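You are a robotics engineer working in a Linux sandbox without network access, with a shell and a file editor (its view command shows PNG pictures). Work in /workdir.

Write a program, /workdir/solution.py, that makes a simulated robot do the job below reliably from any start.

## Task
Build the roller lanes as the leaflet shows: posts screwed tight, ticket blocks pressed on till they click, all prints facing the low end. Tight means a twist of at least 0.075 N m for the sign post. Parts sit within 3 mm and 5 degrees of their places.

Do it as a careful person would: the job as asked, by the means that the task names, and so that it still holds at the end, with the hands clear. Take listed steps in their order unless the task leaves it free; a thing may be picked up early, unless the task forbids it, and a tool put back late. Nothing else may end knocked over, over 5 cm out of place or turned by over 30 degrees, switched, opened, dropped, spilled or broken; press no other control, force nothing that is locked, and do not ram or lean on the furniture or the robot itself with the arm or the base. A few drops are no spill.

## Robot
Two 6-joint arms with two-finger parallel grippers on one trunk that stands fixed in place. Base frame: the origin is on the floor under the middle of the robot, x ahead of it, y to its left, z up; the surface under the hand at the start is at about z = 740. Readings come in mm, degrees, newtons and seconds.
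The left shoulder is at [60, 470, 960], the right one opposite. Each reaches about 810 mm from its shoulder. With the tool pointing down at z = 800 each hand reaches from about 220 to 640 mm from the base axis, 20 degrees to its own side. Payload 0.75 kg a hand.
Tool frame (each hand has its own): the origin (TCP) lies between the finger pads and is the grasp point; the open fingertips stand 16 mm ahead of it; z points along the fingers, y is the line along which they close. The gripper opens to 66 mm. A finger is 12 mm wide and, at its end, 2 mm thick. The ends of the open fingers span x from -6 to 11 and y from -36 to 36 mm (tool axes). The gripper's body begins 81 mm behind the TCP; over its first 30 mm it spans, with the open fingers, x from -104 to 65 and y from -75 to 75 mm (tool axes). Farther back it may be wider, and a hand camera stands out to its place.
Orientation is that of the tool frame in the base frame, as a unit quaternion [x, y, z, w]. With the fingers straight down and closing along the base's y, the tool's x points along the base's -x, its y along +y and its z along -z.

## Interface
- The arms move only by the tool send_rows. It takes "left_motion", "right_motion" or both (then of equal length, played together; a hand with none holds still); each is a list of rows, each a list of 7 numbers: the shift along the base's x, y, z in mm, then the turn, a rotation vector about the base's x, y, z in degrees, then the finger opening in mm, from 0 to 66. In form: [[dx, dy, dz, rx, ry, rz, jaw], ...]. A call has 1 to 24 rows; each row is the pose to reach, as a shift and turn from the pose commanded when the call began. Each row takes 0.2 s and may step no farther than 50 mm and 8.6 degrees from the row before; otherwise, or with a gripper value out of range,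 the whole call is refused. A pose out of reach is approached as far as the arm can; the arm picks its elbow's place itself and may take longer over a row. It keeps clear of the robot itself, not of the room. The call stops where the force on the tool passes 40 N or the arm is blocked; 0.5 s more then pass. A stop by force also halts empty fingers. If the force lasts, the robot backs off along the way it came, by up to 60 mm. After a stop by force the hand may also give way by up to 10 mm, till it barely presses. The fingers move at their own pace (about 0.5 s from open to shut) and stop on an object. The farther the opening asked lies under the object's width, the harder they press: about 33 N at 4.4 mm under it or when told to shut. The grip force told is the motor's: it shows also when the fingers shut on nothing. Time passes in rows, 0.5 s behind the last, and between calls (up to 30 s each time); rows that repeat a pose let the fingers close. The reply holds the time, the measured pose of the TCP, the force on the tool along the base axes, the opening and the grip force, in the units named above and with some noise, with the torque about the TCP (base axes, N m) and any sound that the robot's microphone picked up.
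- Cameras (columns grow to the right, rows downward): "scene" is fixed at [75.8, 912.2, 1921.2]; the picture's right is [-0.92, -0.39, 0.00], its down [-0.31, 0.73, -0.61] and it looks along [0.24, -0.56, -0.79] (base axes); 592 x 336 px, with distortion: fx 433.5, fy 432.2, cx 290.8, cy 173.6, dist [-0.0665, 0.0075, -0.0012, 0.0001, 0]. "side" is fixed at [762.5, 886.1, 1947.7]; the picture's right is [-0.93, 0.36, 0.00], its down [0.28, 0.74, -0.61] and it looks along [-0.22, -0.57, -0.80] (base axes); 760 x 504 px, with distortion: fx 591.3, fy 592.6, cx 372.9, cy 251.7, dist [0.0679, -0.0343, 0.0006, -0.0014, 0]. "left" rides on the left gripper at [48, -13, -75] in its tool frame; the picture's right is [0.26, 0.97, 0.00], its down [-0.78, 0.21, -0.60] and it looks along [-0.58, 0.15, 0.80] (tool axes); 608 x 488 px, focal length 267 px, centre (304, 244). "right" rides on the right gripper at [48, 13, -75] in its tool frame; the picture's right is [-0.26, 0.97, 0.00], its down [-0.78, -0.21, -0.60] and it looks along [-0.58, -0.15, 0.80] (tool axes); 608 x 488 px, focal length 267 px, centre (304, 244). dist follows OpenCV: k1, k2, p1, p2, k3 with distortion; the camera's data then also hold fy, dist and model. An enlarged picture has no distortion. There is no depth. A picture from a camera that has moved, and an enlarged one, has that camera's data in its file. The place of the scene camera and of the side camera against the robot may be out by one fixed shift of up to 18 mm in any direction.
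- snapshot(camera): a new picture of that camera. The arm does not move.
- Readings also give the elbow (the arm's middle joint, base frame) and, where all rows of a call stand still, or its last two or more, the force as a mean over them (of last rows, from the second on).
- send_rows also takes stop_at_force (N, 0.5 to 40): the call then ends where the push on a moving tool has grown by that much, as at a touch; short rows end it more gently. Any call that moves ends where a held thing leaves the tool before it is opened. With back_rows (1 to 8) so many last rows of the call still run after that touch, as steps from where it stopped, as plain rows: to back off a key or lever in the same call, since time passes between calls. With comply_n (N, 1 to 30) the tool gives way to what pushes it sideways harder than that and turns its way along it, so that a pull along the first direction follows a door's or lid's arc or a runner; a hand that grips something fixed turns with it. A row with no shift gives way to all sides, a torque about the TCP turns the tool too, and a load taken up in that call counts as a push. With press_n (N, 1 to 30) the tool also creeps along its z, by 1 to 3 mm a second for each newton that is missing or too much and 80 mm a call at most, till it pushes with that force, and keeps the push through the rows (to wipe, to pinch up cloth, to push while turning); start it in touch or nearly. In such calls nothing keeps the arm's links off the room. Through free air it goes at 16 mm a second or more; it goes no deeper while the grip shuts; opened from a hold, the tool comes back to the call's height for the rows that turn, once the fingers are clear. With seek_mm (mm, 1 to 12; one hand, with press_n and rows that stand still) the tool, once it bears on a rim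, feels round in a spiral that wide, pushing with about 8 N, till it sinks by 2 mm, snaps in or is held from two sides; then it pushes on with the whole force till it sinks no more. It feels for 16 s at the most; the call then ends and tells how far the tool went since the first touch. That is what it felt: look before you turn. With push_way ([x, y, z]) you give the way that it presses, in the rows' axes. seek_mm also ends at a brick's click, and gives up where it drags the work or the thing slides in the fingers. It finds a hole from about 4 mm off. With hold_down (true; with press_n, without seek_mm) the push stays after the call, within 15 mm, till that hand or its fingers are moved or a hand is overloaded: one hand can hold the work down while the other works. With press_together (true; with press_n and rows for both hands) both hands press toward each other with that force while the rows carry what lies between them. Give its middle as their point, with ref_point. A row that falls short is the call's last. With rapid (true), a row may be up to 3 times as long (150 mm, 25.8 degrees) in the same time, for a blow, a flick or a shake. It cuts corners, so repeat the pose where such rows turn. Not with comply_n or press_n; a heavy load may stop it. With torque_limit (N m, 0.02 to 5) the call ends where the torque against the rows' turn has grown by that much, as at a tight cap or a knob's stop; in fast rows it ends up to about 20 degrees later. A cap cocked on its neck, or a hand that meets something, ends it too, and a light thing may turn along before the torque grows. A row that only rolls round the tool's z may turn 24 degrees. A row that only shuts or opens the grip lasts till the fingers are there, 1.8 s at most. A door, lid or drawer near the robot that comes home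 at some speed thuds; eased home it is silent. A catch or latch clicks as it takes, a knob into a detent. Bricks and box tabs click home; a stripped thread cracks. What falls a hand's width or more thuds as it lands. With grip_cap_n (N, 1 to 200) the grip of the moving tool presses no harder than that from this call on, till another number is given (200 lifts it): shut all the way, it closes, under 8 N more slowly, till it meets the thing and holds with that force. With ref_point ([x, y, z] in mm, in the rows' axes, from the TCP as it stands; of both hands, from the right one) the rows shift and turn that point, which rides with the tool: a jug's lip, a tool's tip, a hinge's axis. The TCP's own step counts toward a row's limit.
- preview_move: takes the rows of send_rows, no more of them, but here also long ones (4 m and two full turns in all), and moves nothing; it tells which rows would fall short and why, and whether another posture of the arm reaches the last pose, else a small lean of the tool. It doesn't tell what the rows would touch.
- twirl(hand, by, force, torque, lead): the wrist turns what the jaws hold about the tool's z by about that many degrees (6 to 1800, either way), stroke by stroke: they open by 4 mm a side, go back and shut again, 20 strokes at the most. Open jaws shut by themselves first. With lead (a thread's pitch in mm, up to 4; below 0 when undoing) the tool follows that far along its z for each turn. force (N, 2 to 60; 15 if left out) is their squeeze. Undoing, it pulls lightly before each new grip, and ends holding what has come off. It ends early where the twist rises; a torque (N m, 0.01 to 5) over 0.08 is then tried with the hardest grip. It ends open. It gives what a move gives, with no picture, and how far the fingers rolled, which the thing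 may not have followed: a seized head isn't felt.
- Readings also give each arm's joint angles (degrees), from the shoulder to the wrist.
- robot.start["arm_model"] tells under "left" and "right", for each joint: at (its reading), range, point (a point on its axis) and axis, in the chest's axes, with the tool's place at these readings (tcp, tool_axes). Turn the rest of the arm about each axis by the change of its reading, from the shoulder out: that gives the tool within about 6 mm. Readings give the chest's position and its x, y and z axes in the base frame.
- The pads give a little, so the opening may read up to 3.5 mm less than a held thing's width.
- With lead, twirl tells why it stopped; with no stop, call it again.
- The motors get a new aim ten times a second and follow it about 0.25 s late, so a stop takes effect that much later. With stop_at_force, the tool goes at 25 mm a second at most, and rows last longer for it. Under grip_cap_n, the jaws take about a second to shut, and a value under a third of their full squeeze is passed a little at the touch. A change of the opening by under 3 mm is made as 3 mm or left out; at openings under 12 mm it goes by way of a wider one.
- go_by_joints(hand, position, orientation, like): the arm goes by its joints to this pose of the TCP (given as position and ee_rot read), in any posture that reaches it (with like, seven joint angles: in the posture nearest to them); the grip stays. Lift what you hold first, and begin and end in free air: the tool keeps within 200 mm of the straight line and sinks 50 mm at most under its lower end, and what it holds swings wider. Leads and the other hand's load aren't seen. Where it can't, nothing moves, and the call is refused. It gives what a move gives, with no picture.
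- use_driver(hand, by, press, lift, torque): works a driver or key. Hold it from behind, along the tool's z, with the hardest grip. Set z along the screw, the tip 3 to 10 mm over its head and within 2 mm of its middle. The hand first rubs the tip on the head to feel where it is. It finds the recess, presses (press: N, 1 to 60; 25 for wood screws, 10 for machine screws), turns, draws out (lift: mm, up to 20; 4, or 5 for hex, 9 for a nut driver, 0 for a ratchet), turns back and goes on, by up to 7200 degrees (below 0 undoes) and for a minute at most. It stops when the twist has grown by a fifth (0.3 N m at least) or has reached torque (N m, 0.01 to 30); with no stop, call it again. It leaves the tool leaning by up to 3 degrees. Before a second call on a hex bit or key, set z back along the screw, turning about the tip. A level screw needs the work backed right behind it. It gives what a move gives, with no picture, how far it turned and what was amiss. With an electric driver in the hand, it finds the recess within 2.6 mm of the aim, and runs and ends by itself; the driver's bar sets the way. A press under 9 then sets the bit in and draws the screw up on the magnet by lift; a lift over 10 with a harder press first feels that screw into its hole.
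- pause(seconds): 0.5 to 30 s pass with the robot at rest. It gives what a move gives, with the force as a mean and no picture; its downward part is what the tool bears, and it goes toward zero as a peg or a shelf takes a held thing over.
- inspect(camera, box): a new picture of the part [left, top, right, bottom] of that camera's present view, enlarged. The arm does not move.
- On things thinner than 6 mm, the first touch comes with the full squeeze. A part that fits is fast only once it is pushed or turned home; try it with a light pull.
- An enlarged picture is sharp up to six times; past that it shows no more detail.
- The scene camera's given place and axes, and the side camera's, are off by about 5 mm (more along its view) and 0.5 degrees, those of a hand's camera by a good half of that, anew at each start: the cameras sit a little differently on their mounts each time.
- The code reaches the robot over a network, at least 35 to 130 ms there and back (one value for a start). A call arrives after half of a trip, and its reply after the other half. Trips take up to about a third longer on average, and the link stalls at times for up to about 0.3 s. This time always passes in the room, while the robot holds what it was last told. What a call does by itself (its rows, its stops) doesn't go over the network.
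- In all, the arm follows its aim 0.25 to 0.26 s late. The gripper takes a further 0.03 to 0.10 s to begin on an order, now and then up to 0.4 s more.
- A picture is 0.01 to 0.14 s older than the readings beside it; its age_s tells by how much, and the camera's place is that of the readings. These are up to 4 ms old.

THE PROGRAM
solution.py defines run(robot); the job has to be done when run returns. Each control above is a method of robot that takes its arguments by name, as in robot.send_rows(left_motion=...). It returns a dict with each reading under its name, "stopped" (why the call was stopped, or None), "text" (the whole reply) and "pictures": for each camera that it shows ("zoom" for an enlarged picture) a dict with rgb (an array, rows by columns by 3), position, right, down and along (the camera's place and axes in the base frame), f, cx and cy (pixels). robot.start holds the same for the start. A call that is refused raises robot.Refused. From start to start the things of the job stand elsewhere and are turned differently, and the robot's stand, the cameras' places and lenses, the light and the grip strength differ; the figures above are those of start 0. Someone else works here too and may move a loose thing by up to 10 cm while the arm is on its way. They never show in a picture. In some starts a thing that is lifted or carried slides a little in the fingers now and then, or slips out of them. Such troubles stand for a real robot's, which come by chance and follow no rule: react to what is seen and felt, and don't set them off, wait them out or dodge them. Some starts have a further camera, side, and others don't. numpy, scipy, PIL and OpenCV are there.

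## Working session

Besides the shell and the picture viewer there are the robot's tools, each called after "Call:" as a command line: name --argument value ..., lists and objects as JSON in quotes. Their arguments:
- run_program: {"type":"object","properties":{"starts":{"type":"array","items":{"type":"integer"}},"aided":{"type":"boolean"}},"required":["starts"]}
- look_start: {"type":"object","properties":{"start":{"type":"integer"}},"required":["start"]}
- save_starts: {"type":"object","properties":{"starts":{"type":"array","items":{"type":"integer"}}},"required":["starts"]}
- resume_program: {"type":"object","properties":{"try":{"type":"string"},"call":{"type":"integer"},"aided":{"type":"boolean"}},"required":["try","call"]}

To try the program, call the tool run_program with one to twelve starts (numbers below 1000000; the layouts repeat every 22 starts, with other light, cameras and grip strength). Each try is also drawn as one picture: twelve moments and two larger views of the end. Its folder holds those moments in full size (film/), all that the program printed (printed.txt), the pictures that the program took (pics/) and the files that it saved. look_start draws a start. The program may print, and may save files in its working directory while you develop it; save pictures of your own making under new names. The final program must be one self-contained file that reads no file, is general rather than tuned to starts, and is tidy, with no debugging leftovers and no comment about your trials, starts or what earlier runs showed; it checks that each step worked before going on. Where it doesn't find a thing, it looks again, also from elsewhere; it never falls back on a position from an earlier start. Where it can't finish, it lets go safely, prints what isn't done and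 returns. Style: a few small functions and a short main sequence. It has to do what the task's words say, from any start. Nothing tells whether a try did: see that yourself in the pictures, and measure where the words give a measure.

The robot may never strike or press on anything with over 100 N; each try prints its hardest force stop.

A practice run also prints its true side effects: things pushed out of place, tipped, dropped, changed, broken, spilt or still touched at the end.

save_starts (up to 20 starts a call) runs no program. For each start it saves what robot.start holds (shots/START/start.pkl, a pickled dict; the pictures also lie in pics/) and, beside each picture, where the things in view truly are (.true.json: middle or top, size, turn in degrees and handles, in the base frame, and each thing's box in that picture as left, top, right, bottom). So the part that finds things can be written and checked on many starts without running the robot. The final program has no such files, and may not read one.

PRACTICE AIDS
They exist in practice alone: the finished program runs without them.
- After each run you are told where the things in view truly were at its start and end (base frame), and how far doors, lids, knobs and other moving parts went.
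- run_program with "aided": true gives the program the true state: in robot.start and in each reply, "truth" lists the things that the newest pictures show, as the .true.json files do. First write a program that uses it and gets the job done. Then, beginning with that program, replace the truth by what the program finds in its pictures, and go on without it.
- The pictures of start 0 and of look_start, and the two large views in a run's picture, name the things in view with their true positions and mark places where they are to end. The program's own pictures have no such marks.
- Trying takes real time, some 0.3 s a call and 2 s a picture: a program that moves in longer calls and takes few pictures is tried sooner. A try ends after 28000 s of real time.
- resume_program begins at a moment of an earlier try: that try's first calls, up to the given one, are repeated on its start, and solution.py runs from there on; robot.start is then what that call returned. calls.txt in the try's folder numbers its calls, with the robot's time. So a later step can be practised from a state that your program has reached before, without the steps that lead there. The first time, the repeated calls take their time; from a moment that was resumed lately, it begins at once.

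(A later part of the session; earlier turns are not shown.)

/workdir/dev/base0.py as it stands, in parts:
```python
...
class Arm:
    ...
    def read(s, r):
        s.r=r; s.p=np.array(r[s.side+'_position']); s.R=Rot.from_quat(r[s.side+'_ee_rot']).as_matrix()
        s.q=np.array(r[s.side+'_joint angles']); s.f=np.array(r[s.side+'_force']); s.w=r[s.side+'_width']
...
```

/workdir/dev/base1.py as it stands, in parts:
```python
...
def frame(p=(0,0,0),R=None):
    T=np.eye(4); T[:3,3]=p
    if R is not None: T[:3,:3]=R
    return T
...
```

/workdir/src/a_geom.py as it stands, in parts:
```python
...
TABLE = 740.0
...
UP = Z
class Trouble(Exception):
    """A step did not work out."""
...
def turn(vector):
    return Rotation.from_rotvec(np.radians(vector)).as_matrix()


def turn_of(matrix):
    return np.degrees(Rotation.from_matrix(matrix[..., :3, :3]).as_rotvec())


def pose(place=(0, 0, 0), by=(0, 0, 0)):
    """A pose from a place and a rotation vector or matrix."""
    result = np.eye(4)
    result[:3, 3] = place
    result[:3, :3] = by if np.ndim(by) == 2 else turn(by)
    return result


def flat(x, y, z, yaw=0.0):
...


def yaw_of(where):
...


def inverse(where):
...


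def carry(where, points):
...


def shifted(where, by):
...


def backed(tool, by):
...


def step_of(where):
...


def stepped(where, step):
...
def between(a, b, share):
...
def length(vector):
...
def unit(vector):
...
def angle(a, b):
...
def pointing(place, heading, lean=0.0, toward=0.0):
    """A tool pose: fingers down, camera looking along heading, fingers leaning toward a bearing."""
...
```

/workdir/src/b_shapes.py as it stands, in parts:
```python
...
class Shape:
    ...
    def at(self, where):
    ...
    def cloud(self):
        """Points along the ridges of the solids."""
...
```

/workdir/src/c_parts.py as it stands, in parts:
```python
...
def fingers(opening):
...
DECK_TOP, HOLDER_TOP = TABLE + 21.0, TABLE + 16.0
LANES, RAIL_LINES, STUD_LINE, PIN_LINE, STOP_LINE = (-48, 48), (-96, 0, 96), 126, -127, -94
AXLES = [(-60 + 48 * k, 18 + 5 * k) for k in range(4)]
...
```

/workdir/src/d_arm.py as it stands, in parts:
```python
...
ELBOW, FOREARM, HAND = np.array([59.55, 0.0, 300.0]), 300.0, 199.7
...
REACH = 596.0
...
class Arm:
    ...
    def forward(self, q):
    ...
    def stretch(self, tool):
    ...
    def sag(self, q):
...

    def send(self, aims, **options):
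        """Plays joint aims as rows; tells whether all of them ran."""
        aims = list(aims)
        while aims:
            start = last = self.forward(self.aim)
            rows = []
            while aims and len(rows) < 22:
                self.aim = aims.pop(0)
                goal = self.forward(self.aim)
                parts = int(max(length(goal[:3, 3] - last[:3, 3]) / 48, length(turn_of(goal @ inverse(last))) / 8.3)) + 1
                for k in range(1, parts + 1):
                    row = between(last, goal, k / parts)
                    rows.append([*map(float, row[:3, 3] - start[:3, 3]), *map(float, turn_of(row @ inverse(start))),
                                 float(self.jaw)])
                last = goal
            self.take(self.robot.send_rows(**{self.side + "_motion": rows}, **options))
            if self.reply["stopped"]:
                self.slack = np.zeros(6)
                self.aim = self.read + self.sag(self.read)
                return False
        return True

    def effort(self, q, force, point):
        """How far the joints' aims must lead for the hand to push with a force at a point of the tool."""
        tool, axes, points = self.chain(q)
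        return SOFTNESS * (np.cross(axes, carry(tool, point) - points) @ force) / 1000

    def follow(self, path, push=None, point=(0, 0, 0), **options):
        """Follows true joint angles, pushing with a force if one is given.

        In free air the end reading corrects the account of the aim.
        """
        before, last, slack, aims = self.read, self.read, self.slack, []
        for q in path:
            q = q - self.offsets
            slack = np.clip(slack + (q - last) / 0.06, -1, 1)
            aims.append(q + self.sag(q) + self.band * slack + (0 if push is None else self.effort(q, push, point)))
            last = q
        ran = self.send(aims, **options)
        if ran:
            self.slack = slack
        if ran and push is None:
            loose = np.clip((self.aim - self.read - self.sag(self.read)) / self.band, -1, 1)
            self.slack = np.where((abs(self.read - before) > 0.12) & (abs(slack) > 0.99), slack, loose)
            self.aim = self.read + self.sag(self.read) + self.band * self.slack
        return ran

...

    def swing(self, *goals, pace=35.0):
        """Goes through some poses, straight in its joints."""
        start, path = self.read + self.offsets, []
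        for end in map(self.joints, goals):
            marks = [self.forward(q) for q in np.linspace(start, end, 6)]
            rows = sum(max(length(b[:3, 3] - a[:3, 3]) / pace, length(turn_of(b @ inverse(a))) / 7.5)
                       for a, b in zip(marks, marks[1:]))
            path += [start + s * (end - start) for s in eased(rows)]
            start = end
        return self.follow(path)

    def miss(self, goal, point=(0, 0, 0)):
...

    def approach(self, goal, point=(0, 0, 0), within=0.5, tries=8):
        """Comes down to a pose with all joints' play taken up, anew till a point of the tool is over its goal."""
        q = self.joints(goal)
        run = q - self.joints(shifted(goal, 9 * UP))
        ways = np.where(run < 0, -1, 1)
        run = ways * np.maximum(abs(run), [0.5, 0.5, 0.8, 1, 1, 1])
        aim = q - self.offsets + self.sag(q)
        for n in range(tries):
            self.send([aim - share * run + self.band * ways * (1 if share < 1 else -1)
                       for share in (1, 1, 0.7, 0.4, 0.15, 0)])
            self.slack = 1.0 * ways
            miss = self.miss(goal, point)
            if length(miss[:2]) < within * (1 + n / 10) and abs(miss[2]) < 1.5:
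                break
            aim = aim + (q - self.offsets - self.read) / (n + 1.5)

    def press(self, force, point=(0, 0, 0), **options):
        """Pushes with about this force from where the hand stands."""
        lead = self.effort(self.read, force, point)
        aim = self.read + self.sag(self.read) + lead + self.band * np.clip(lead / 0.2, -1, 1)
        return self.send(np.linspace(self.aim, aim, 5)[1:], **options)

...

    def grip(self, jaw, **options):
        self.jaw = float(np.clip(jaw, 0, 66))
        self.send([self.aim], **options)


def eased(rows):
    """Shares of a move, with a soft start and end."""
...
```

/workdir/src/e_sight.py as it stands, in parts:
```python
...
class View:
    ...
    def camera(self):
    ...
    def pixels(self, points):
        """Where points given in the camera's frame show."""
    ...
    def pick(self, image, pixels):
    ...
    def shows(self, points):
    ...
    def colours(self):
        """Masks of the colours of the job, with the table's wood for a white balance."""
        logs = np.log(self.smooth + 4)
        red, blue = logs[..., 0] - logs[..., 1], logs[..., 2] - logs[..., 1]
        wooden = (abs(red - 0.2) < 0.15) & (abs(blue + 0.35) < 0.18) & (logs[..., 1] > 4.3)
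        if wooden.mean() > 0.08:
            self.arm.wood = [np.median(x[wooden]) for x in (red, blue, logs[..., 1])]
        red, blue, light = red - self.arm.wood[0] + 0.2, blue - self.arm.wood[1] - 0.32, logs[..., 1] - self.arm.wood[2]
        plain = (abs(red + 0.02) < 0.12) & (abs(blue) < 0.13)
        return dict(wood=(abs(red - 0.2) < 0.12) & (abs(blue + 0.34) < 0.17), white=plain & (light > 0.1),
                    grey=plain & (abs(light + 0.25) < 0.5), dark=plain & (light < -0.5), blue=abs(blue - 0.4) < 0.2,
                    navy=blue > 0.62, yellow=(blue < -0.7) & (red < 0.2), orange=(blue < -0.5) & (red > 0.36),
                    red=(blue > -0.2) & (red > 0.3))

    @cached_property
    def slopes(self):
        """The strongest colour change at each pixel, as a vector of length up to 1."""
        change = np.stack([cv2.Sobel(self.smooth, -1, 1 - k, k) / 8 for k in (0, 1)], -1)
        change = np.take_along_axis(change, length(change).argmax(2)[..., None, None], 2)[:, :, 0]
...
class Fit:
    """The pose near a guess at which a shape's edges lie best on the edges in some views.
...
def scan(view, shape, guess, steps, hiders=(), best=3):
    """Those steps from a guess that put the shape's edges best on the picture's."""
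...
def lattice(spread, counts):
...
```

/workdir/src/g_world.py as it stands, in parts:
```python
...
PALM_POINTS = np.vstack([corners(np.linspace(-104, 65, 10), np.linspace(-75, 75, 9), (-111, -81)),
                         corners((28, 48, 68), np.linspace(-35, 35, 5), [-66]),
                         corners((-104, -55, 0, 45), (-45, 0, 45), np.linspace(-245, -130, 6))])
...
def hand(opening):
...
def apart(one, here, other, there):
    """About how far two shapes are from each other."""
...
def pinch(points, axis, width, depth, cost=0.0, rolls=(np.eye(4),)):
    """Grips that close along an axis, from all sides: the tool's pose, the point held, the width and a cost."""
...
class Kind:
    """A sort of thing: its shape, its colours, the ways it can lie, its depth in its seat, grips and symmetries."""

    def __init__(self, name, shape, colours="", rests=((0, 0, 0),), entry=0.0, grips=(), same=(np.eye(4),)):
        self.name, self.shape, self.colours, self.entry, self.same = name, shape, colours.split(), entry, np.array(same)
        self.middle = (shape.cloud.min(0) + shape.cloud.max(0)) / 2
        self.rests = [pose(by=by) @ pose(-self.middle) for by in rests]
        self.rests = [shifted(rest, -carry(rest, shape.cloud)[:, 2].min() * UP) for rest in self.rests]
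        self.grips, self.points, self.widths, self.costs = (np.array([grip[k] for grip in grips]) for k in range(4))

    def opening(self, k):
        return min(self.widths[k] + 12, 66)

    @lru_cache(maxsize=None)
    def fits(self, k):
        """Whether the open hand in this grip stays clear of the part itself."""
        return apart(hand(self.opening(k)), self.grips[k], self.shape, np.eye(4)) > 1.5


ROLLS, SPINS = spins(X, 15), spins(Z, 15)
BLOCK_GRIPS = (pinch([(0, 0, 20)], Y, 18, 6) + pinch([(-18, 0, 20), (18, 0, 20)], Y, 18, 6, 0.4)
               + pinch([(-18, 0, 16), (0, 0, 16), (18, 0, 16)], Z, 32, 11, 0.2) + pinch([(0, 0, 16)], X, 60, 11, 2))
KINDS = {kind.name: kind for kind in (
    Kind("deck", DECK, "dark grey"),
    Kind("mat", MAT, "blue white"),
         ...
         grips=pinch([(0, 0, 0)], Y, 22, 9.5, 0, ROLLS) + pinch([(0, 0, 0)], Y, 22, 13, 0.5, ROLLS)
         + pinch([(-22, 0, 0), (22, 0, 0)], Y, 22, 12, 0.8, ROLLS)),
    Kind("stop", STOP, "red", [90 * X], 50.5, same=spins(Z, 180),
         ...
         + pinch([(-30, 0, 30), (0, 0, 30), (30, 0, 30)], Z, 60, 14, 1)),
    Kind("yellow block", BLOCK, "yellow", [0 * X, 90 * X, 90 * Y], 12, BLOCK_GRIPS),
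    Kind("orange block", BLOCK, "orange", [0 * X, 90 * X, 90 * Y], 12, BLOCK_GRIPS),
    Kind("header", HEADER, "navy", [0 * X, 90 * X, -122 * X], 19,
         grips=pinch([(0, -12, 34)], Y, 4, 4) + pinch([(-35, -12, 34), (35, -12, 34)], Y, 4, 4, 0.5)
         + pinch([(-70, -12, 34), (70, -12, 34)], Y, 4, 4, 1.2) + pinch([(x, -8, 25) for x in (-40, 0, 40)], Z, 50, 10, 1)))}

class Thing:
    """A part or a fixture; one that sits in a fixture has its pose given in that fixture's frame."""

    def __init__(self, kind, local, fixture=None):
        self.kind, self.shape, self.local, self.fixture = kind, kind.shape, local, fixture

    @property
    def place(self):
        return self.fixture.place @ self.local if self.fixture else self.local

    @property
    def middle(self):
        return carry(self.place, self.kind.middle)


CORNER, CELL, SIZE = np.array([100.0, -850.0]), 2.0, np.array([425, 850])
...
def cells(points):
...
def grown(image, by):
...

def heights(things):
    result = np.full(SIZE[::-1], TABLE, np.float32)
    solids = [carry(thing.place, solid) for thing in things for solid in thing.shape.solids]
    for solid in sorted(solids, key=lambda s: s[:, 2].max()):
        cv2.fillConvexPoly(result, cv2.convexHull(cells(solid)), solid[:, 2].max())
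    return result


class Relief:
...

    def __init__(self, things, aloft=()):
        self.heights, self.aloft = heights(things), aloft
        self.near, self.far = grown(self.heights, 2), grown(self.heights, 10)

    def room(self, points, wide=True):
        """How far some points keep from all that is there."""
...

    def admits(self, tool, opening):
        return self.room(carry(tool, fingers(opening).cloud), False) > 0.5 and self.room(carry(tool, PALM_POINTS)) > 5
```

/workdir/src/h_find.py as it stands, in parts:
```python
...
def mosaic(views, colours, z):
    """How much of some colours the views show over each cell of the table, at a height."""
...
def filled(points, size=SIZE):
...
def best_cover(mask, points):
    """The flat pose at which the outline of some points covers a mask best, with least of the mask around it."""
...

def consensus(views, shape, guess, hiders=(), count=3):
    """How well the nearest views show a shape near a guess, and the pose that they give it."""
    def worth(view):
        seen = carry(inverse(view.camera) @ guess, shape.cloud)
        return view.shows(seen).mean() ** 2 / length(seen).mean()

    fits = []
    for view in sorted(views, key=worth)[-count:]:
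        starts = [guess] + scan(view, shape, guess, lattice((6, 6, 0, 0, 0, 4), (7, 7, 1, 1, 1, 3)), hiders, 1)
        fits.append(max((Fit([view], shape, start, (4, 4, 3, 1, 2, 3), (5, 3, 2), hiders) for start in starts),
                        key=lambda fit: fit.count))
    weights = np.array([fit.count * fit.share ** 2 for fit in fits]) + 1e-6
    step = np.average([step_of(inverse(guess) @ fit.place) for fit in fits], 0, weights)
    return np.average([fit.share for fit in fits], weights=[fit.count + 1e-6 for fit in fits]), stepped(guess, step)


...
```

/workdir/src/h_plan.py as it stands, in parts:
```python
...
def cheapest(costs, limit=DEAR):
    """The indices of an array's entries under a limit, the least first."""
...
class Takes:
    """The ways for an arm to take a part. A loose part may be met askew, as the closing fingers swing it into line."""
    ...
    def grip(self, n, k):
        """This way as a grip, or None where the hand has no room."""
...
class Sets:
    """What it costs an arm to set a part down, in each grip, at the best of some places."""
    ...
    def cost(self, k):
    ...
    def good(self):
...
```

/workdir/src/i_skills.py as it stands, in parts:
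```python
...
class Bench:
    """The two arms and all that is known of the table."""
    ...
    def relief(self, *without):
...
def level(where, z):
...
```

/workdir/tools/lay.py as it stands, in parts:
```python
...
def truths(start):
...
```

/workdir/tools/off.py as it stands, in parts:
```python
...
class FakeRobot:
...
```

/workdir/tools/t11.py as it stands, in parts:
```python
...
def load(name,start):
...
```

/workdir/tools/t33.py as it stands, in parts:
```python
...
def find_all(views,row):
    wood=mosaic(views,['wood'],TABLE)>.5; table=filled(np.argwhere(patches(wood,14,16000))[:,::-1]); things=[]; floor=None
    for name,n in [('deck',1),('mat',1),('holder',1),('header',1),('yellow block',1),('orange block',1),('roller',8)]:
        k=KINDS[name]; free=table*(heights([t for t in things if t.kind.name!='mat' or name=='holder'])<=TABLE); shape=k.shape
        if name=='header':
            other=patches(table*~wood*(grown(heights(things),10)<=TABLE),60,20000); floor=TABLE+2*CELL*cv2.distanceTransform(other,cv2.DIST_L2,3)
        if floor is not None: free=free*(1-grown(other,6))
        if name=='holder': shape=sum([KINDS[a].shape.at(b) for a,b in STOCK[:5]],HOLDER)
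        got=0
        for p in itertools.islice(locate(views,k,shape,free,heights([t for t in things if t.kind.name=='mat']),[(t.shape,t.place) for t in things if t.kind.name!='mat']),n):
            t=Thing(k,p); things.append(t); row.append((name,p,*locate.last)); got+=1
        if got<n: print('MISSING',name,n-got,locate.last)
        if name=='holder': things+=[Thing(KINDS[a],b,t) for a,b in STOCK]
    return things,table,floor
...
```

View /workdir/tmp/m.png

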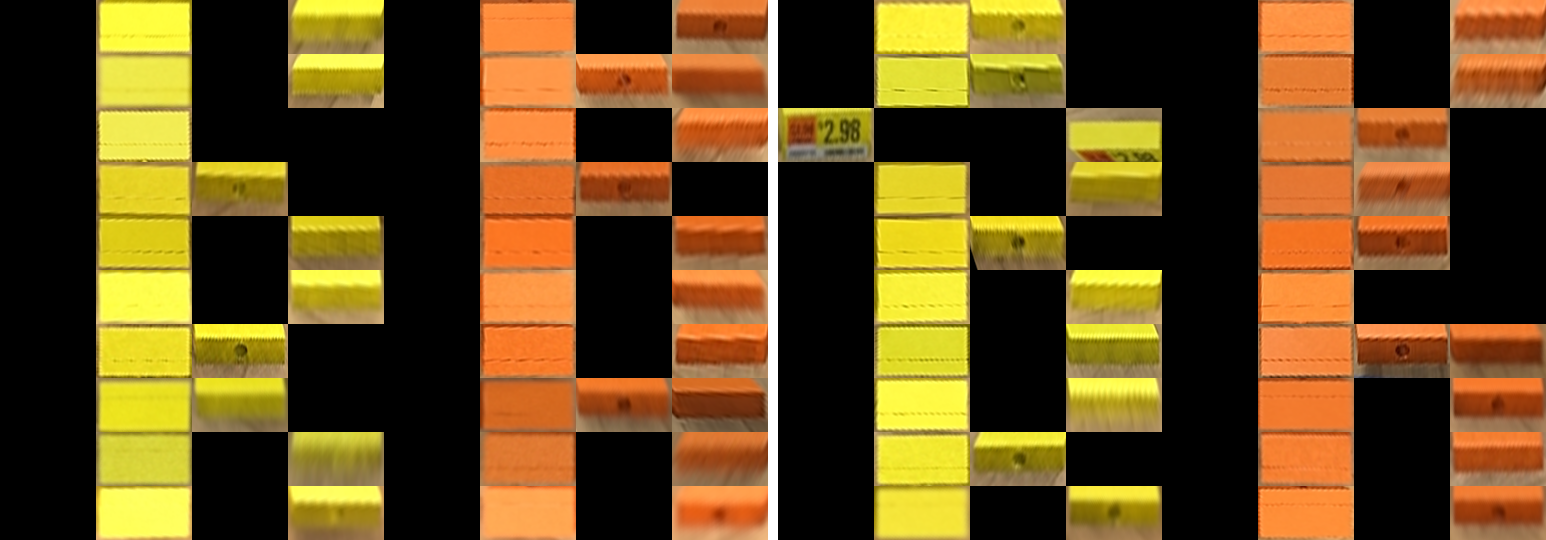

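```bash
cd /workdir && python3 - <<'EOF'
p='src/g_world.py'; s=open(p).read()
s=s.replace('''    """A sort of thing: its shape, its colours, the ways it can lie, its depth in its seat, grips and symmetries."""

    def __init__(self, name, shape, colours="", rests=((0, 0, 0),), entry=0.0, grips=(), same=(np.eye(4),)):
        self.name, self.shape, self.colours, self.entry, self.same = name, shape, colours.split(), entry, np.array(same)
''','''    """A sort of thing: its shape, its colours, the ways it can lie, its depth in its seat, grips and symmetries.

    A mark is a patch on a face (its middle and two half sides) that bears a print or a hole (1) or is plain (-1).
    """

    def __init__(self, name, shape, colours="", rests=(0 * X,), entry=0.0, grips=(), same=(np.eye(4),), marks=()):
        self.name, self.shape, self.colours, self.entry = name, shape, colours.split(), entry
        self.same, self.marks = np.array(same), marks
''')
s=s.replace('''KINDS = {''','''BLOCK_MARKS = [((0, -9, 16), 24 * X, 12 * Z, 1), ((0, 9, 16), 12 * Z, 24 * X, -1),
               ((0, 0, 0), 5 * Y, 9 * X, 1), ((0, 0, 32), 9 * X, 5 * Y, -1)]
KINDS = {''')
s=s.replace("12, BLOCK_GRIPS)","12, BLOCK_GRIPS, marks=BLOCK_MARKS)")
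s=s.replace('''-122 * X], 19,
''','''-122 * X], 19,
         marks=[((0, -14, 25), 75 * X, 12 * Z, 1), ((0, -10, 34), 8 * Z, 75 * X, -1)],
''')
open(p,'w').write(s)
p='src/e_sight.py'; s=open(p).read()
s=s.replace('''        return dict(wood=''','''        masks = dict(wood=''').replace('''
                    grey=''','''
                     grey=''').replace('''
                    navy=''','''
                     navy=''').replace('''
                    red=(blue > -0.2) & (red > 0.3))
''','''
                     red=(blue > -0.2) & (red > 0.3))
        for printed in ("navy", "yellow", "orange"):
            masks[printed] = cv2.morphologyEx(np.uint8(masks[printed]), cv2.MORPH_CLOSE, np.ones((21, 21))) > 0
        return masks
''')
open(p,'w').write(s)
p='src/h_find.py'; s=open(p).read()
a=s.index('def consensus(')
s=s[:a]+'''def facing(camera, place, mark):
    """How squarely a camera looks at a mark."""
    middle, across, up, _ = mark
    return unit(carry(inverse(place), camera[:3, 3]) - middle) @ unit(np.cross(across, up))


def marks_agree(view, kind, place):
    """From 1 down to -1 for each mark in view: whether prints and holes show where they should, and only there."""
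    total, grid = 0.0, lattice((1, 1), (15, 15))
    for mark in kind.marks:
        middle, across, up, sign = mark
        seen = carry(inverse(view.camera) @ place, middle + grid @ [across, up])
        if facing(view.camera, place, mark) > 0.3 and view.shows(seen).all():
            dim, bright = np.percentile(view.pick(view.smooth, view.pixels(seen))[:, :2].sum(1), [12, 85])
            total += sign * np.clip((1 - dim / bright - 0.11) / 0.06, -1, 1)
    return total


def best_fit(views, shape, guess, steps, spread, hiders=(), reaches=(8, 5, 3, 2, 2)):
    starts = [guess] + scan(views[0], shape, guess, steps, hiders, 2)
    return max((Fit(views, shape, start, spread, reaches, hiders) for start in starts), key=lambda fit: fit.count)


def consensus(views, kind, shape, base, rest, hiders):
    """How well the nearest views show a thing that rests near a base, and the pose that they give it."""
    def worth(view):
        seen = carry(inverse(view.camera) @ base @ rest, shape.cloud)
        return view.shows(seen).mean() ** 2 / length(seen).mean()

    views, steps = sorted(views, key=worth)[-3:], lattice((10, 10, 0, 0, 0, 4), (9, 9, 1, 1, 1, 3))
    fits = [best_fit([view], shape.at(rest), base, steps, (4, 4, 3, 1, 2, 3), hiders, (5, 3, 2)) for view in views]
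    weights = np.array([fit.count * fit.share for fit in fits]) + 1e-6
    shares = [fit.share + 0.1 * marks_agree(view, kind, fit.place @ rest) for view, fit in zip(views, fits)]
    step = np.average([step_of(inverse(base) @ fit.place) for fit in fits], 0, weights)
    return np.average(shares, weights=weights), stepped(base, step) @ rest


def locate(views, kind, shape, free, ground=TABLE, hiders=()):
    """Gives the places where things of a kind lie on the free cells of the table, the plainest first."""
    outlines, misses = [carry(rest, kind.shape.cloud) for rest in kind.rests], 0
    masks = [mosaic(views, kind.colours, TABLE + np.clip(14, top / 2, top)) for top in np.max(outlines, 1)[:, 2]]
    while misses < 4:
        found = []
        for rest, points, mask in zip(kind.rests, outlines, masks):
            cover, where = best_cover(mask * free, points)
            under = filled(cells(carry(where, points)))
            for flip in (0, 180):
                base = where @ flat(0, 0, np.average(ground + 0 * under, weights=under), flip)
                found.append((*consensus(views, kind, shape, base, rest, hiders), cover, under))
        share, place, cover, under = max(found, key=lambda f: f[0] + 0.2 * f[2])
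        free = free * (1 - grown(under, 2))
        locate.last = share, cover; locate.all = [f[0] + 0.2 * f[2] for f in found]
        if share > 0.58 and cover > 0.3:
            yield place
        else:
            misses += 1
'''
open(p,'w').write(s)
p='tools/t33.py'; s=open(p).read()
s=s.replace("got+=1","got+=1\n            if name=='header': print('   ',np.array(locate.all))")
s=s.replace("60,20000)","80,20000)")
open(p,'w').write(s)
EOF
cd tools && (OMP_NUM_THREADS=1 python3 t33.py 0 1 2 3 4 5 6 7 8 9 > /tmp/a.txt & OMP_NUM_THREADS=1 python3 t33.py 10 11 12 13 14 15 16 17 18 19 > /tmp/b.txt; wait; cat /tmp/a.txt /tmp/b.txt | sed 's/dec.*|hea/hea/')
```

```text
    [0.96 0.75 0.67 0.49 0.92 0.82]
0 15s hea 0.63 0.84 e[3 3 1] y0|yel 0.97 0.98 up1|ora 0.97 0.90 up1 |rol [0.79 0.75] [4.93 2.09 2.4 ]
    [0.51 0.98 0.4  0.36 0.69 0.78]
1 15s hea 0.89 0.80 e[7 0 0] y0|yel 0.91 0.96 up1|ora 0.88 0.99 up1 |rol [0.82 0.72] [4.91 4.74 1.62]
    [0.68 0.94 0.6  0.58 0.68 0.86]
2 14s hea 0.65 0.81 e[-4  3  1] y0|yel 0.93 0.96 up1|ora 0.91 1.02 up1 |rol [0.82 0.71] [5.39 2.94 3.44]
    [0.67 0.98 0.75 0.73 0.8  0.76]
3 15s hea 0.70 0.84 e[-1  1  2] y0|yel 0.96 1.02 up1|ora 0.96 1.03 up1 |rol [0.78 0.74] [3.3  3.24 1.84]
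    [1.   0.68 0.79 0.68 0.77 0.75]
4 14s hea 0.71 0.86 e[-4 -2  1] y0|yel 0.94 1.08 up1|ora 0.95 1.07 up1 |rol [0.82 0.75] [7.37 2.93 1.09]
    [0.67 1.08 0.76 0.52 0.74 0.74]
5 14s hea 0.59 0.96 e[-7 -3  2] y0|yel 0.94 0.96 up1|ora 0.95 0.93 up1 |rol [0.84 0.72] [5.1  1.57 1.65]
    [0.87 0.71 0.64 0.61 0.91 0.84]
6 14s hea 0.79 0.75 e[22 17 19] y-1|yel 0.95 0.93 up1|ora 0.94 1.07 up1 |rol [0.86 0.75] [5.84 1.17 0.7 ]
    [0.96 0.64 0.68 0.64 0.87 0.81]
7 15s hea 0.78 0.80 e[ 0 -2  0] y0|yel 0.94 0.89 up1|ora 0.96 0.95 up1 |rol [0.82 0.75] [2.98 3.23 1.97]
    [0.71 1.04 0.56 0.59 0.76 0.72]
8 15s hea 0.72 0.89 e[4 2 1] y0|yel 0.97 0.86 up1|ora 0.96 0.91 up1 |rol [0.81 0.74] [2.74 1.41 1.83]
    [0.92 0.74 0.64 0.57 0.96 0.79]
9 14s hea 0.69 0.82 e[19 28 19] y0|yel 0.96 0.91 up1|ora 0.95 0.91 up1 |rol [0.82 0.71] [4.07 2.64 1.79]
    [0.91 0.74 0.63 0.55 0.92 1.01]
10 15s hea 0.85 0.84 e[-9 -1 19] y179|yel 0.91 0.97 up1|ora 0.88 1.04 up1 |rol [0.81 0.71] [4.93 3.09 1.35]
    [0.69 1.06 0.56 0.69 0.6  0.67]
11 15s hea 0.46 0.97 e[ 2 -1  2] y0|yel 0.97 0.96 up1|ora 0.97 1.04 up1 |rol [0.86 0.66] [3.31 2.31 4.18]
    [0.89 0.89 0.72 0.59 1.12 0.8 ]
12 15s hea 0.85 0.95 e[40  1 20] y0|yel 0.85 0.97 up2|ora 0.91 0.99 up1 |rol [0.84 0.68] [6.3  3.08 3.06]
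    [0.63 1.06 0.54 0.39 0.77 0.71]
13 15s hea 0.80 0.90 e[ 3 -1  2] y0|yel 0.93 1.07 up1|ora 0.91 0.95 up1 |rol [0.86 0.72] [5.69 3.46 1.26]
    [0.58 1.07 0.52 0.53 0.78 0.74]
14 14s hea 0.83 0.90 e[ 2 -4  0] y-1|yel 0.95 1.04 up1|ora 0.94 1.00 up1 |rol [0.79 0.69] [6.83 3.1  2.15]
    [1.01 0.96 0.63 0.56 1.01 0.76]
15 15s hea 0.76 0.86 e[0 0 0] y0|yel 0.92 0.98 up1|ora 0.95 0.85 up1 |rol [0.85 0.71] [4.41 2.24 2.18]
    [0.82 0.59 0.74 0.59 0.68 0.79]
16 14s hea 0.73 0.67 e[ 0 -1  1] y0|yel 0.97 1.05 up1|ora 0.95 1.06 up1 |rol [0.83 0.73] [1.93 1.72 2.02]
    [0.59 0.94 0.58 0.52 0.82 0.74]
17 15s hea 0.80 0.78 e[ 0 -3  1] y0|yel 0.98 0.98 up1|ora 0.95 0.95 up1 |rol [0.84 0.74] [4.82 2.65 3.29]
    [0.89 0.82 0.65 0.59 1.08 0.64]
18 15s hea 0.71 0.94 e[ 16 -29  20] y0|yel 0.95 0.92 up1|ora 0.93 1.04 up1 |rol [0.82 0.73] [2.75 1.63 1.12]
    [0.78 0.64 0.57 0.68 0.44 0.4 ]
19 15s hea 0.53 0.67 e[-9  0  1] y0|yel 0.94 0.89 up1|ora 0.95 0.97 up1 |rol [0.66 0.61] [98.34  2.27 63.07]
```

```bash
cd /workdir && git init -q 2>/dev/null; mv src/h_plan.py src/i_plan.py; mv src/i_skills.py src/j_skills.py; cat > .gitignore <<'EOF'
runs
shots
tmp
pics
start0
__pycache__
EOF
git add -A >/dev/null; git commit -qm wip; cat > tools/t24.py <<'EOF'
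from lay import *
say=lambda *a:None
STOCK=[('rail',flat(x,0,0)) for x in (0,50,100)]+[('post',flat(x,40,0)) for x in (160,215)]+[('stop',flat(185,y,-12)) for y in (-35,-85)]
def world(s):
    B=Bench(FakeRobot(s)); T=truths(s); g=lambda n:[t for t in T if t['name']==n]; W=pickle.load(open(f'/workdir/tmp/world_{s}.pkl','rb')); B.table=W['table']
    d=g('lane deck')[0]; B.deck=Thing(KINDS['deck'],flat(*d['centre'][:2],DECK_TOP,d['yaw'])); off=B.deck.place[:3,3]-W['things'][0][1][:3,3]; off[2]=0
    r=max(g('side rail'),key=lambda t:t['centre'][1]); B.holder=H=Thing(KINDS['holder'],flat(*r['centre'][:2],756,r['yaw']))
    B.things=[B.deck,H]+[Thing(KINDS[a],b,H) for a,b in STOCK]
    h=g('header sign')[0]; B.things.append(Thing(KINDS['header'],flat(*h['centre'][:2],740,h['yaw'])@flat(0,2,0)))
    B.things+=[Thing(KINDS['roller'],flat(*t['centre'],t['yaw'])) for t in g('roller')]
    for n,p in W['things']:
        if n=='mat': B.things.append(Thing(KINDS[n],level(shifted(p,off),740)))
        if 'block' in n:
            m=carry(p,(0,0,16))+off; B.things.append(Thing(KINDS[n],flat(*m[:2],749,yaw_of(p))@pose(by=(90,0,0))@pose((0,0,-16)) if abs(p[2,1])>.8 else flat(*m[:2],740,yaw_of(p))))
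    return B
SEATS=[('post',flat(x,126,0)) for x in LANES]+[('rail',flat(x,0,0)) for x in RAIL_LINES]+[('roller',flat(x,*a)) for a in AXLES for x in LANES]+[('yellow block',flat(-48,-127,0)),('orange block',flat(48,-127,0))]+[('stop',flat(x,-94,5)) for x in LANES]+[('header',flat(0,126,100))]
if __name__=='__main__':
  for s in map(int,sys.argv[1:]):
    B=world(s); row=[]; t0=time.time()
    for name,seat in SEATS:
        t=[t for t in B.things if t.kind.name==name and t.fixture is not B.deck][0]; rel=B.relief(t)
        takes=[Takes(a,t,rel) for a in B.arms]; sets=[Sets(a,t.kind,B.deck.place@seat@t.kind.same,rel) for a in B.arms]
        tk=min([next((k.costs[i] for i in cheapest(k.costs) if k.grip(*i)),99) for k in takes]); st=min([min([p.cost(k) for k in p.good[:60]],default=99) for p in sets])
        row.append('%s%s/%s'%(name[:2],'%.0f'%tk if tk<99 else 'X','%.0f'%st if st<99 else 'X'))
        t.local,t.fixture=seat,B.deck
    print(s,np.rint(B.deck.place[:2,3]),round(yaw_of(B.deck.place)),' '.join(row),flush=True)
EOF
cd tools && (OMP_NUM_THREADS=1 python3 t24.py 0 1 2 3 4 5 6 7 8 9 > /tmp/a.txt & OMP_NUM_THREADS=1 python3 t24.py 10 11 12 13 14 15 16 17 18 19 > /tmp/b.txt; wait; cat /tmp/a.txt /tmp/b.txt)
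```

```text
0 [496.  57.] 3 po0/0 po0/0 ra0/0 ra0/1 ra0/X ro0/1 ro0/2 ro0/0 ro0/1 ro0/0 ro0/1 ro0/0 ro0/1 ye1/0 or0/1 st0/0 st0/1 heX/0
1 [ 421. -153.] 91 po0/0 po0/0 ra0/0 ra0/0 ra0/0 ro0/0 ro1/0 ro0/0 ro1/0 ro0/0 ro0/0 ro0/0 ro1/0 yeX/0 or3/1 st0/0 st0/0 he1/0
2 [530.  -9.] -89 po0/2 po0/2 ra0/0 ra0/1 ra0/0 ro0/1 ro0/0 ro0/1 ro0/1 ro0/1 ro0/1 ro0/X roX/X ye0/0 or2/0 st0/0 st0/0 he0/X
3 [527.   7.] -95 po0/2 po0/2 ra0/0 ra0/1 ra0/0 ro0/0 ro0/1 ro0/1 ro1/1 ro0/1 ro1/1 ro0/X ro0/2 ye1/0 or1/0 st0/0 st0/0 he1/X
4 [403.  80.] -88 po0/0 po0/1 ra0/0 ra0/0 ra0/0 ro0/0 ro0/0 ro1/0 ro1/0 ro0/0 ro0/0 ro1/0 ro0/1 ye1/0 or0/0 st0/0 st0/0 he3/1
5 [503.   1.] 89 po0/0 po0/0 ra0/0 ra0/2 ra0/0 ro0/1 ro0/1 ro0/1 ro0/1 ro0/0 ro1/0 ro0/1 ro0/1 ye1/X or1/X st0/X st0/X he0/0
6 [460. -11.] -85 po0/1 po0/1 ra0/0 ra0/0 ra0/0 ro0/0 ro0/0 ro0/0 ro1/0 ro0/1 ro0/1 ro0/1 ro1/1 ye0/0 or1/0 st0/0 st0/0 heX/2
7 [421. -57.] -89 po0/1 po0/1 ra0/0 ra0/0 ra0/0 ro0/0 ro1/0 ro0/0 ro0/0 ro0/1 ro0/0 ro0/1 roX/0 ye3/0 or1/0 st0/0 st0/0 he1/1
8 [490. -27.] -88 po0/2 po0/1 ra0/0 ra0/1 ra0/0 ro0/0 ro0/0 ro0/1 ro0/0 ro0/1 ro0/1 ro0/1 ro1/1 ye0/0 or1/0 st0/0 st0/0 he2/4
9 [438.  48.] -90 po0/1 po0/1 ra0/0 ra0/0 ra0/0 ro1/0 ro0/0 ro0/0 ro0/1 ro0/0 ro0/1 ro0/0 ro1/1 yeX/0 or1/0 st0/0 st0/0 heX/1
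10 [531.  40.] -86 po0/2 po0/X ra0/0 ra0/1 ra0/1 ro0/0 ro1/1 ro0/0 ro0/1 ro0/1 ro0/3 ro0/1 ro0/X ye3/0 or0/0 st0/0 st0/0 he2/6
11 [520. 101.] -1 po0/0 po0/0 ra0/0 ra0/1 ra0/X ro0/1 ro0/1 ro0/0 ro0/1 ro0/0 ro0/1 ro1/0 ro2/1 ye1/1 or1/X st0/1 st0/X he0/0
12 [579.  37.] -81 po0/2 po0/X ra0/0 ra0/2 ra0/1 ro0/1 ro0/1 ro0/1 ro1/X ro0/1 ro0/X roX/X ro1/X ye3/0 or4/1 st0/0 st0/1 heX/X
13 [423. -63.] -98 po0/1 po0/0 ra0/0 ra0/0 ra0/0 ro0/0 ro0/0 ro1/0 ro0/0 ro0/1 ro0/0 ro4/1 ro0/0 ye1/0 or0/0 st0/0 st0/0 he2/1
14 [466.   0.] -96 po0/1 po0/1 ra0/0 ra0/1 ra0/0 ro0/0 ro0/0 ro0/0 ro0/0 ro1/1 ro0/1 ro0/1 ro0/1 ye1/0 or1/0 st0/0 st0/0 he3/2
15 [512. -65.] -91 po0/2 po0/1 ra0/1 ra0/0 ra0/0 ro1/1 ro0/0 ro0/1 ro0/0 ro0/1 ro0/1 ro0/X roX/1 ye3/0 orX/0 st0/0 st0/0 he0/4
16 [530. -18.] -83 po0/2 po0/2 ra0/0 ra0/1 ra0/0 ro0/1 ro0/0 ro2/1 ro0/1 ro0/1 ro0/1 ro0/3 ro4/X ye2/0 or2/0 st0/0 st0/0 he3/X
17 [448. 117.] -93 po0/0 po0/1 ra0/0 ra0/0 ra0/0 ro0/0 ro0/0 ro0/0 ro4/0 ro1/0 ro0/0 ro0/0 ro0/1 ye1/0 orX/0 st0/0 st0/0 heX/1
18 [515.  10.] 102 po0/0 po0/0 ra0/1 ra0/X ra0/0 ro0/2 ro0/1 ro0/1 ro0/1 ro2/1 ro0/0 ro0/1 ro1/1 ye1/X or3/X st0/X st0/2 he2/0
19 [ 489. -122.] -86 po0/1 po0/1 ra0/0 ra0/0 ra0/0 roX/0 ro1/0 ro0/0 ro0/0 ro1/1 ro0/0 ro3/1 ro0/0 yeX/0 orX/0 st0/0 st0/0 he0/3bash: git: command not found
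bash: git: command not found
```

```bash
cd /workdir && mkdir -p bak && cp -r src bak/src_$(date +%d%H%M) && python3 - <<'EOF'
p='src/d_arm.py'; s=open(p).read()
a=s.index('    def send(self'); b=s.index('    def effort(')
s=s[:a]+'''    def rows(self, aims):
        """Takes as many joint aims off a list as one call can play, and gives their rows."""
        start = last = self.forward(self.aim)
        rows = []
        while aims and len(rows) < 22:
            self.aim = aims.pop(0)
            goal = self.forward(self.aim)
            parts = int(max(length(goal[:3, 3] - last[:3, 3]) / 48, length(turn_of(goal @ inverse(last))) / 8.3)) + 1
            for row in (between(last, goal, (k + 1) / parts) for k in range(parts)):
                rows.append(np.r_[row[:3, 3] - start[:3, 3], turn_of(row @ inverse(start)), self.jaw].tolist())
            last = goal
        return rows

    def heed(self, reply):
        self.take(reply)
        if reply["stopped"]:
            self.slack = np.zeros(6)
            self.aim = self.read + self.sag(self.read)
            raise Trouble("the %s arm was stopped: %s" % (self.side, reply["stopped"]))

    def send(self, aims):
        aims = list(aims)
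        while aims:
            self.heed(self.robot.send_rows(**{self.side + "_motion": self.rows(aims)}))

'''+s[b:]
a=s.index('    def follow(self'); b=s.index('    def swing(')
s=s[:a]+'''    def aims(self, path, push=None, point=(0, 0, 0)):
        """The aims that lead the arm along true joint angles, pushing with a force if one is given."""
        last, aims = self.read, []
        for q in path:
            q = q - self.offsets
            self.slack = np.clip(self.slack + (q - last) / 0.06, -1, 1)
            aims.append(q + self.sag(q) + self.band * self.slack + (0 if push is None else self.effort(q, push, point)))
            last = q
        return aims

    def follow(self, path, push=None, point=(0, 0, 0)):
        """Follows true joint angles; in free air the end reading corrects the account of the aim."""
        before = self.read
        self.send(self.aims(path, push, point))
        if push is None:
            loose = np.clip((self.aim - self.read - self.sag(self.read)) / self.band, -1, 1)
            self.slack = np.where((abs(self.read - before) > 0.12) & (abs(self.slack) > 0.99), self.slack, loose)
            self.aim = self.read + self.sag(self.read) + self.band * self.slack

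    def line(self, goal, pace=25.0, push=None, point=(0, 0, 0)):
        start = self.tool
        rows = max(length(goal[:3, 3] - start[:3, 3]) / pace, length(turn_of(goal @ inverse(start))) / 6)
        self.follow([self.joints(between(start, goal, s)) for s in eased(rows)], push, point)

'''+s[b:]
s=s.replace("        return self.follow(path)\n","        self.follow(path)\n")
s=s.replace("def press(self, force, point=(0, 0, 0), **options)","def press(self, force, point=(0, 0, 0))").replace("return self.send(np.linspace(self.aim, aim, 5)[1:], **options)","self.send(np.linspace(self.aim, aim, 5)[1:])")
s=s.replace('''    def grip(self, jaw, **options):
        self.jaw = float(np.clip(jaw, 0, 66))
        self.send([self.aim], **options)''','''    def grip(self, jaw):
        if jaw != self.jaw:
            self.jaw = float(np.clip(jaw, 0, 66))
            self.send([self.aim] * (1 if jaw else 2))''')
s=s.replace('''    @property
    def lens(self):''','''    place = tool

    @property
    def lens(self):''')
s=s.replace("def approach(self, goal, point=(0, 0, 0), within=0.5, tries=8):","def approach(self, goal, point=(0, 0, 0), within=0.5, tries=8, way=-UP):")
s=s.replace('"""Comes down to a pose with all joints\' play taken up, anew till a point of the tool is over its goal."""','"""Comes to a pose one way with all joints\' play taken up, anew till a point of the tool is in line."""')
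s=s.replace("shifted(goal, 9 * UP))","shifted(goal, -9 * way))").replace("if length(miss[:2]) < within * (1 + n / 10) and abs(miss[2]) < 1.5:","if length(np.cross(miss, way)) < within * (1 + n / 10) and abs(miss @ way) < 1.5:")
open(p,'w').write(s)

p='src/g_world.py'; s=open(p).read()
s=s.replace('''def heights(things):
    result = np.full(SIZE[::-1], TABLE, np.float32)
''','''def heights(things, ground=TABLE):
    result = np.full(SIZE[::-1], ground, np.float32)
''').replace('''    def __init__(self, things, aloft=()):
        self.heights, self.aloft = heights(things), aloft
''','''    def __init__(self, things, ground, aloft=()):
        self.heights, self.aloft = heights(things, ground), aloft
''').replace('''    def admits(self, tool, opening):
        return self.room(carry(tool, fingers(opening).cloud), False) > 0.5 and''','''    def admits(self, tool, opening, least=0.5):
        return self.room(carry(tool, fingers(opening).cloud), False) > least and''')
s=s.replace('''BLOCK_GRIPS = (pinch([(0, 0, 20)], Y, 18, 6) + pinch([(-18, 0, 20), (18, 0, 20)], Y, 18, 6, 0.4)
               + pinch([(-18, 0, 16), (0, 0, 16), (18, 0, 16)], Z, 32, 11, 0.2) + pinch([(0, 0, 16)], X, 60, 11, 2))''','''BLOCK_GRIPS = (pinch([(0, 0, 20)], Y, 18, 6) + pinch([(-18, 0, 20), (18, 0, 20)], Y, 18, 6, 0.4)
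               + pinch([(x, 0, 16) for x in (-18, 0, 18)], Z, 32, 11, 0.2)
               + pinch([(x, y, 16) for x in (-18, 0, 18) for y in (-4, 4)], Z, 32, 11, 0.7)
               + pinch([(0, y, 16) for y in (-3, 3)], X, 60, 11, 2))''')
s=s.replace('''         + pinch([(-22, 0, 0), (22, 0, 0)], Y, 22, 12, 0.8, ROLLS)),''','''         + pinch([(-22, 0, 0), (22, 0, 0)], Y, 22, 13, 0.8, ROLLS)),''')
s=s.replace('''    """A part or a fixture; one that sits in a fixture has its pose given in that fixture's frame."""

    def __init__(self, kind, local, fixture=None):
        self.kind, self.shape, self.local, self.fixture = kind, kind.shape, local, fixture
''','''    """A part or a fixture; one that sits in a fixture or a hand has its pose given in that one's frame."""

    def __init__(self, kind, local, fixture=None):
        self.kind, self.shape, self.local, self.fixture = kind, kind.shape, local, fixture
        self.examined = not kind.marks
''')
open(p,'w').write(s)
EOF
cat > src/i_plan.py <<'EOF'


# ---------------------------------------------------------------- planning

Grip = namedtuple("Grip", "arm k nudge opening")
DEAR = 7.0
NUDGES = np.array(list(itertools.product((0, -15, 15, -30, 30, -45, 45), (0, -8, 8, -20, 20, -32, 32, -44, 44))))


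def strain(arm, tools, lift=0.0):
    """What tool poses cost an arm: leaning and the ends of its range count, out of reach is endless."""
    lean, costs = angle(tools[..., :3, 2], -UP), np.full(tools.shape[:-2], np.inf)
    near = (lean < 75) & (arm.stretch(tools) < REACH)
    if near.any():
        spare = np.minimum(arm.spare(tools[near]), arm.spare(pose(lift * UP) @ tools[near]) + 3)
        costs[near] = np.where(spare > 3, (lean[near] / 40) ** 2 + 6 / spare.clip(1), np.inf)
    return costs


def cheapest(costs, limit=DEAR):
    """The indices of an array's entries under a limit, the least first."""
    under = np.argwhere(costs < limit)
    return [tuple(index) for index in under[np.argsort(costs[costs < limit], kind="stable")]]


def raised(arm, tool, by):
    """A pose higher up, drawn in toward the shoulder as far as the reach needs it."""
    tool = shifted(tool, by * UP)
    inward = unit((arm.shoulder - tool[:3, 3]) * [1, 1, 0])
    while arm.stretch(tool) > REACH - 2 and length((arm.shoulder - tool[:3, 3])[:2]) > 200:
        tool = shifted(tool, 2 * inward)
    return tool


def askew(kind, place, k, nudge):
    """The tool poses of some grips, turned about the point held: round the upright, and rolled across the jaws."""
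    tools, points = place @ kind.grips[k], carry(place, kind.points[k])
    tools[..., :3, 3] -= points
    tools[..., :3, :] = turn(nudge[0] * UP) @ turn(nudge[1] * unit(np.cross(tools[..., :3, 1], UP))) @ tools[..., :3, :]
    tools[..., :3, 3] += points
    return tools


class Takes:
    """The ways for an arm to take a part. A loose part may be met askew, as the closing fingers swing it into line."""

    def __init__(self, arm, thing, relief, nudged):
        self.arm, self.thing, self.relief = arm, thing, relief
        kind, place = thing.kind, thing.place
        self.nudges = NUDGES if nudged and not thing.fixture else NUDGES[:1]
        self.costs = np.full((len(self.nudges), len(kind.grips)), np.inf)
        axes = place[2, :3] @ kind.grips[:, :3, :3]
        ks = np.flatnonzero((axes[:, 2] < -0.2) & (abs(axes[:, 1]) < 0.6))
        for costs, nudge in zip(self.costs, self.nudges):
            costs[ks] = strain(arm, askew(kind, place, ks, nudge), 10) + kind.costs[ks] + length(nudge) / 20

    def grip(self, n, k):
        """This way as a grip, or None where the hand has no room."""
        kind, place, nudge = self.thing.kind, self.thing.place, self.nudges[n]
        tool = askew(kind, place, k, nudge)
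        opening = min(kind.opening(k) + 0.6 * abs(nudge[0]) + 0.4 * abs(nudge[1]) * (kind.name != "roller"), 66)
        free = (self.relief.admits(tool, opening, -2.5 if n else 0.5) and self.relief.admits(backed(tool, 20), opening)
                and kind.fits(k))
        if free and n:
            swung = carry(askew(kind, place, k, nudge * [1, 0]) @ inverse(kind.grips[k]), kind.shape.cloud)
            free = (self.relief.room(swung[swung[:, 2] > TABLE + 12], False) > -8
                    and apart(hand(opening), tool, kind.shape, place) > 2)
        return Grip(self.arm, k, nudge, opening) if free else None

    def best(self, extra=0.0):
        """Gives the free grips and their costs, the cheapest first."""
        for n, k in cheapest(self.costs + extra, 1.5 * DEAR):
            grip = self.grip(n, k)
            if grip:
                yield self.costs[n, k], grip


class Sets:
    """What it costs an arm to set a part down, in each grip, at the best of some places."""

    def __init__(self, arm, kind, places, relief):
        self.arm, self.kind, self.places, self.relief = arm, kind, places, relief
        self.costs = strain(arm, places[:, None] @ kind.grips, kind.entry + 15) + kind.costs
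        self.least = self.costs.min(0)

    def cost(self, k):
        for n, in cheapest(self.costs[:, k]):
            if self.relief.admits(self.places[n] @ self.kind.grips[k], self.kind.opening(k)) and self.kind.fits(k):
                break
            self.costs[n, k] = np.inf
        self.least[k] = self.costs[:, k].min()
        return self.least[k]


class Relay:
    """What it costs an arm to hand a part on to the arm that sets it down, in each grip."""

    def __init__(self, arm, onward):
        self.arm, self.kind, self.onward, self.relief = arm, onward.kind, onward, onward.relief
        self.least = self.kind.costs + onward.least.min() + 2

    def cost(self, k):
        kind = self.kind
        return 2 + meeting(self.arm, inverse(kind.grips[k]), kind.widths[k], self.onward, 4)[0] if kind.fits(k) else np.inf


@lru_cache(maxsize=2)
def offers(arm):
    """Tool poses in which an arm can hold a part out to the other one, and their costs."""
    tools = np.array([pointing((x, arm.sign * 15, 985), heading, lean, -arm.sign * toward) for x in (270, 350)
                      for heading in range(0, 360, 20) for lean in (15, 35, 55, 72) for toward in range(0, 181, 30)])
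    spare = np.minimum(arm.spare(tools), arm.spare(tools @ pose((0, 0, -60))))
    return tools[spare > 8], 6 / spare[spare > 8]


def meeting(giver, hold, width, onward, tries=15):
    """The best way to pass a held part to the other hand: its cost, the giver's pose and the taker's grip."""
    taker, kind, (tools, costs), best = onward.arm, onward.kind, offers(giver), (np.inf, None, None)
    takings = hold @ kind.grips
    splay = angle(takings[:, :3, 2], Z)
    awkward = np.where(splay > 55, ((splay - 100) / 60) ** 2, np.inf)
    for k, in cheapest(awkward + onward.least, 2 * DEAR)[:600]:
        if awkward[k] + onward.least[k] > best[0] or not tries:
            break
        if all(apart(hand(round(width)), np.eye(4), hand(opening), backed(takings[k], by)) > 7
               for opening, by in ((kind.opening(k), 0), (66, 55))):
            spare = np.minimum(taker.spare(tools @ takings[k]), taker.spare(tools @ backed(takings[k], 70)))
            gap = giver.sign * (tools @ [0, 0, -HAND, 1] - tools @ takings[k] @ [0, 0, -HAND, 1])[:, 1]
            total = np.where((spare > 8) & (gap > 170), costs + 6 / spare.clip(1) + 60 / gap.clip(1), np.inf) + awkward[k]
            free = (n for n, in cheapest(total) if onward.relief.admits(tools[n], width, 30)
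                    and onward.relief.admits(tools[n] @ takings[k], 66, 30))
            n = next(free, None)
            cost = np.inf if n is None else total[n] + onward.cost(k)
            tries -= cost < np.inf
            if cost < best[0]:
                best = cost, tools[n], k
    return best


def plan(takes, sets, hops):
    """The cost and the first grip of the cheapest way to bring a part to its place with so many hand-overs."""
    best = np.inf, None
    for take, own, other in zip(takes, sets, sets[::-1]):
        onward = own if hops == 0 else Relay(take.arm, other if hops == 1 else Relay(other.arm, own))
        for cost, grip in itertools.islice(take.best(onward.least), (200, 12, 3)[hops]):
            if cost + onward.least[grip.k] > best[0]:
                break
            best = min(best, (cost + onward.cost(grip.k), grip), key=lambda pair: pair[0])
    return best


def travel(arm, goal, relief, load):
    """Swings an arm to a pose, over or round whatever is in between."""
    points = np.vstack([fingers(round(arm.width)).cloud[::3], PALM_POINTS, load[::2]])
    ends = [relief.room(carry(tool, points)) for tool in (arm.tool, goal)]
    asides = [(0, up) for up in range(0, 300, 50)] + [(90, 0), (90, 90)]
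    for away, back in sorted(itertools.product(asides, repeat=2), key=np.sum):
        marks = [raised(arm, backed(tool, by), up) for tool, (by, up) in ((arm.tool, away), (goal, back)) if by or up]
        joints = arm.joints(np.array([arm.tool, *marks, goal]))
        path = np.vstack([np.linspace(a, b, 14) for a, b in zip(joints, joints[1:])])
        if (all(arm.spare(mark) > 0 for mark in marks)
                and all(relief.room(carry(arm.forward(q), points)) > min(25, min(ends) - 3) for q in path)):
            return arm.swing(*marks, goal)
    raise Trouble("no free way for the %s hand" % arm.side)
EOF
```

```text
(no output)
```

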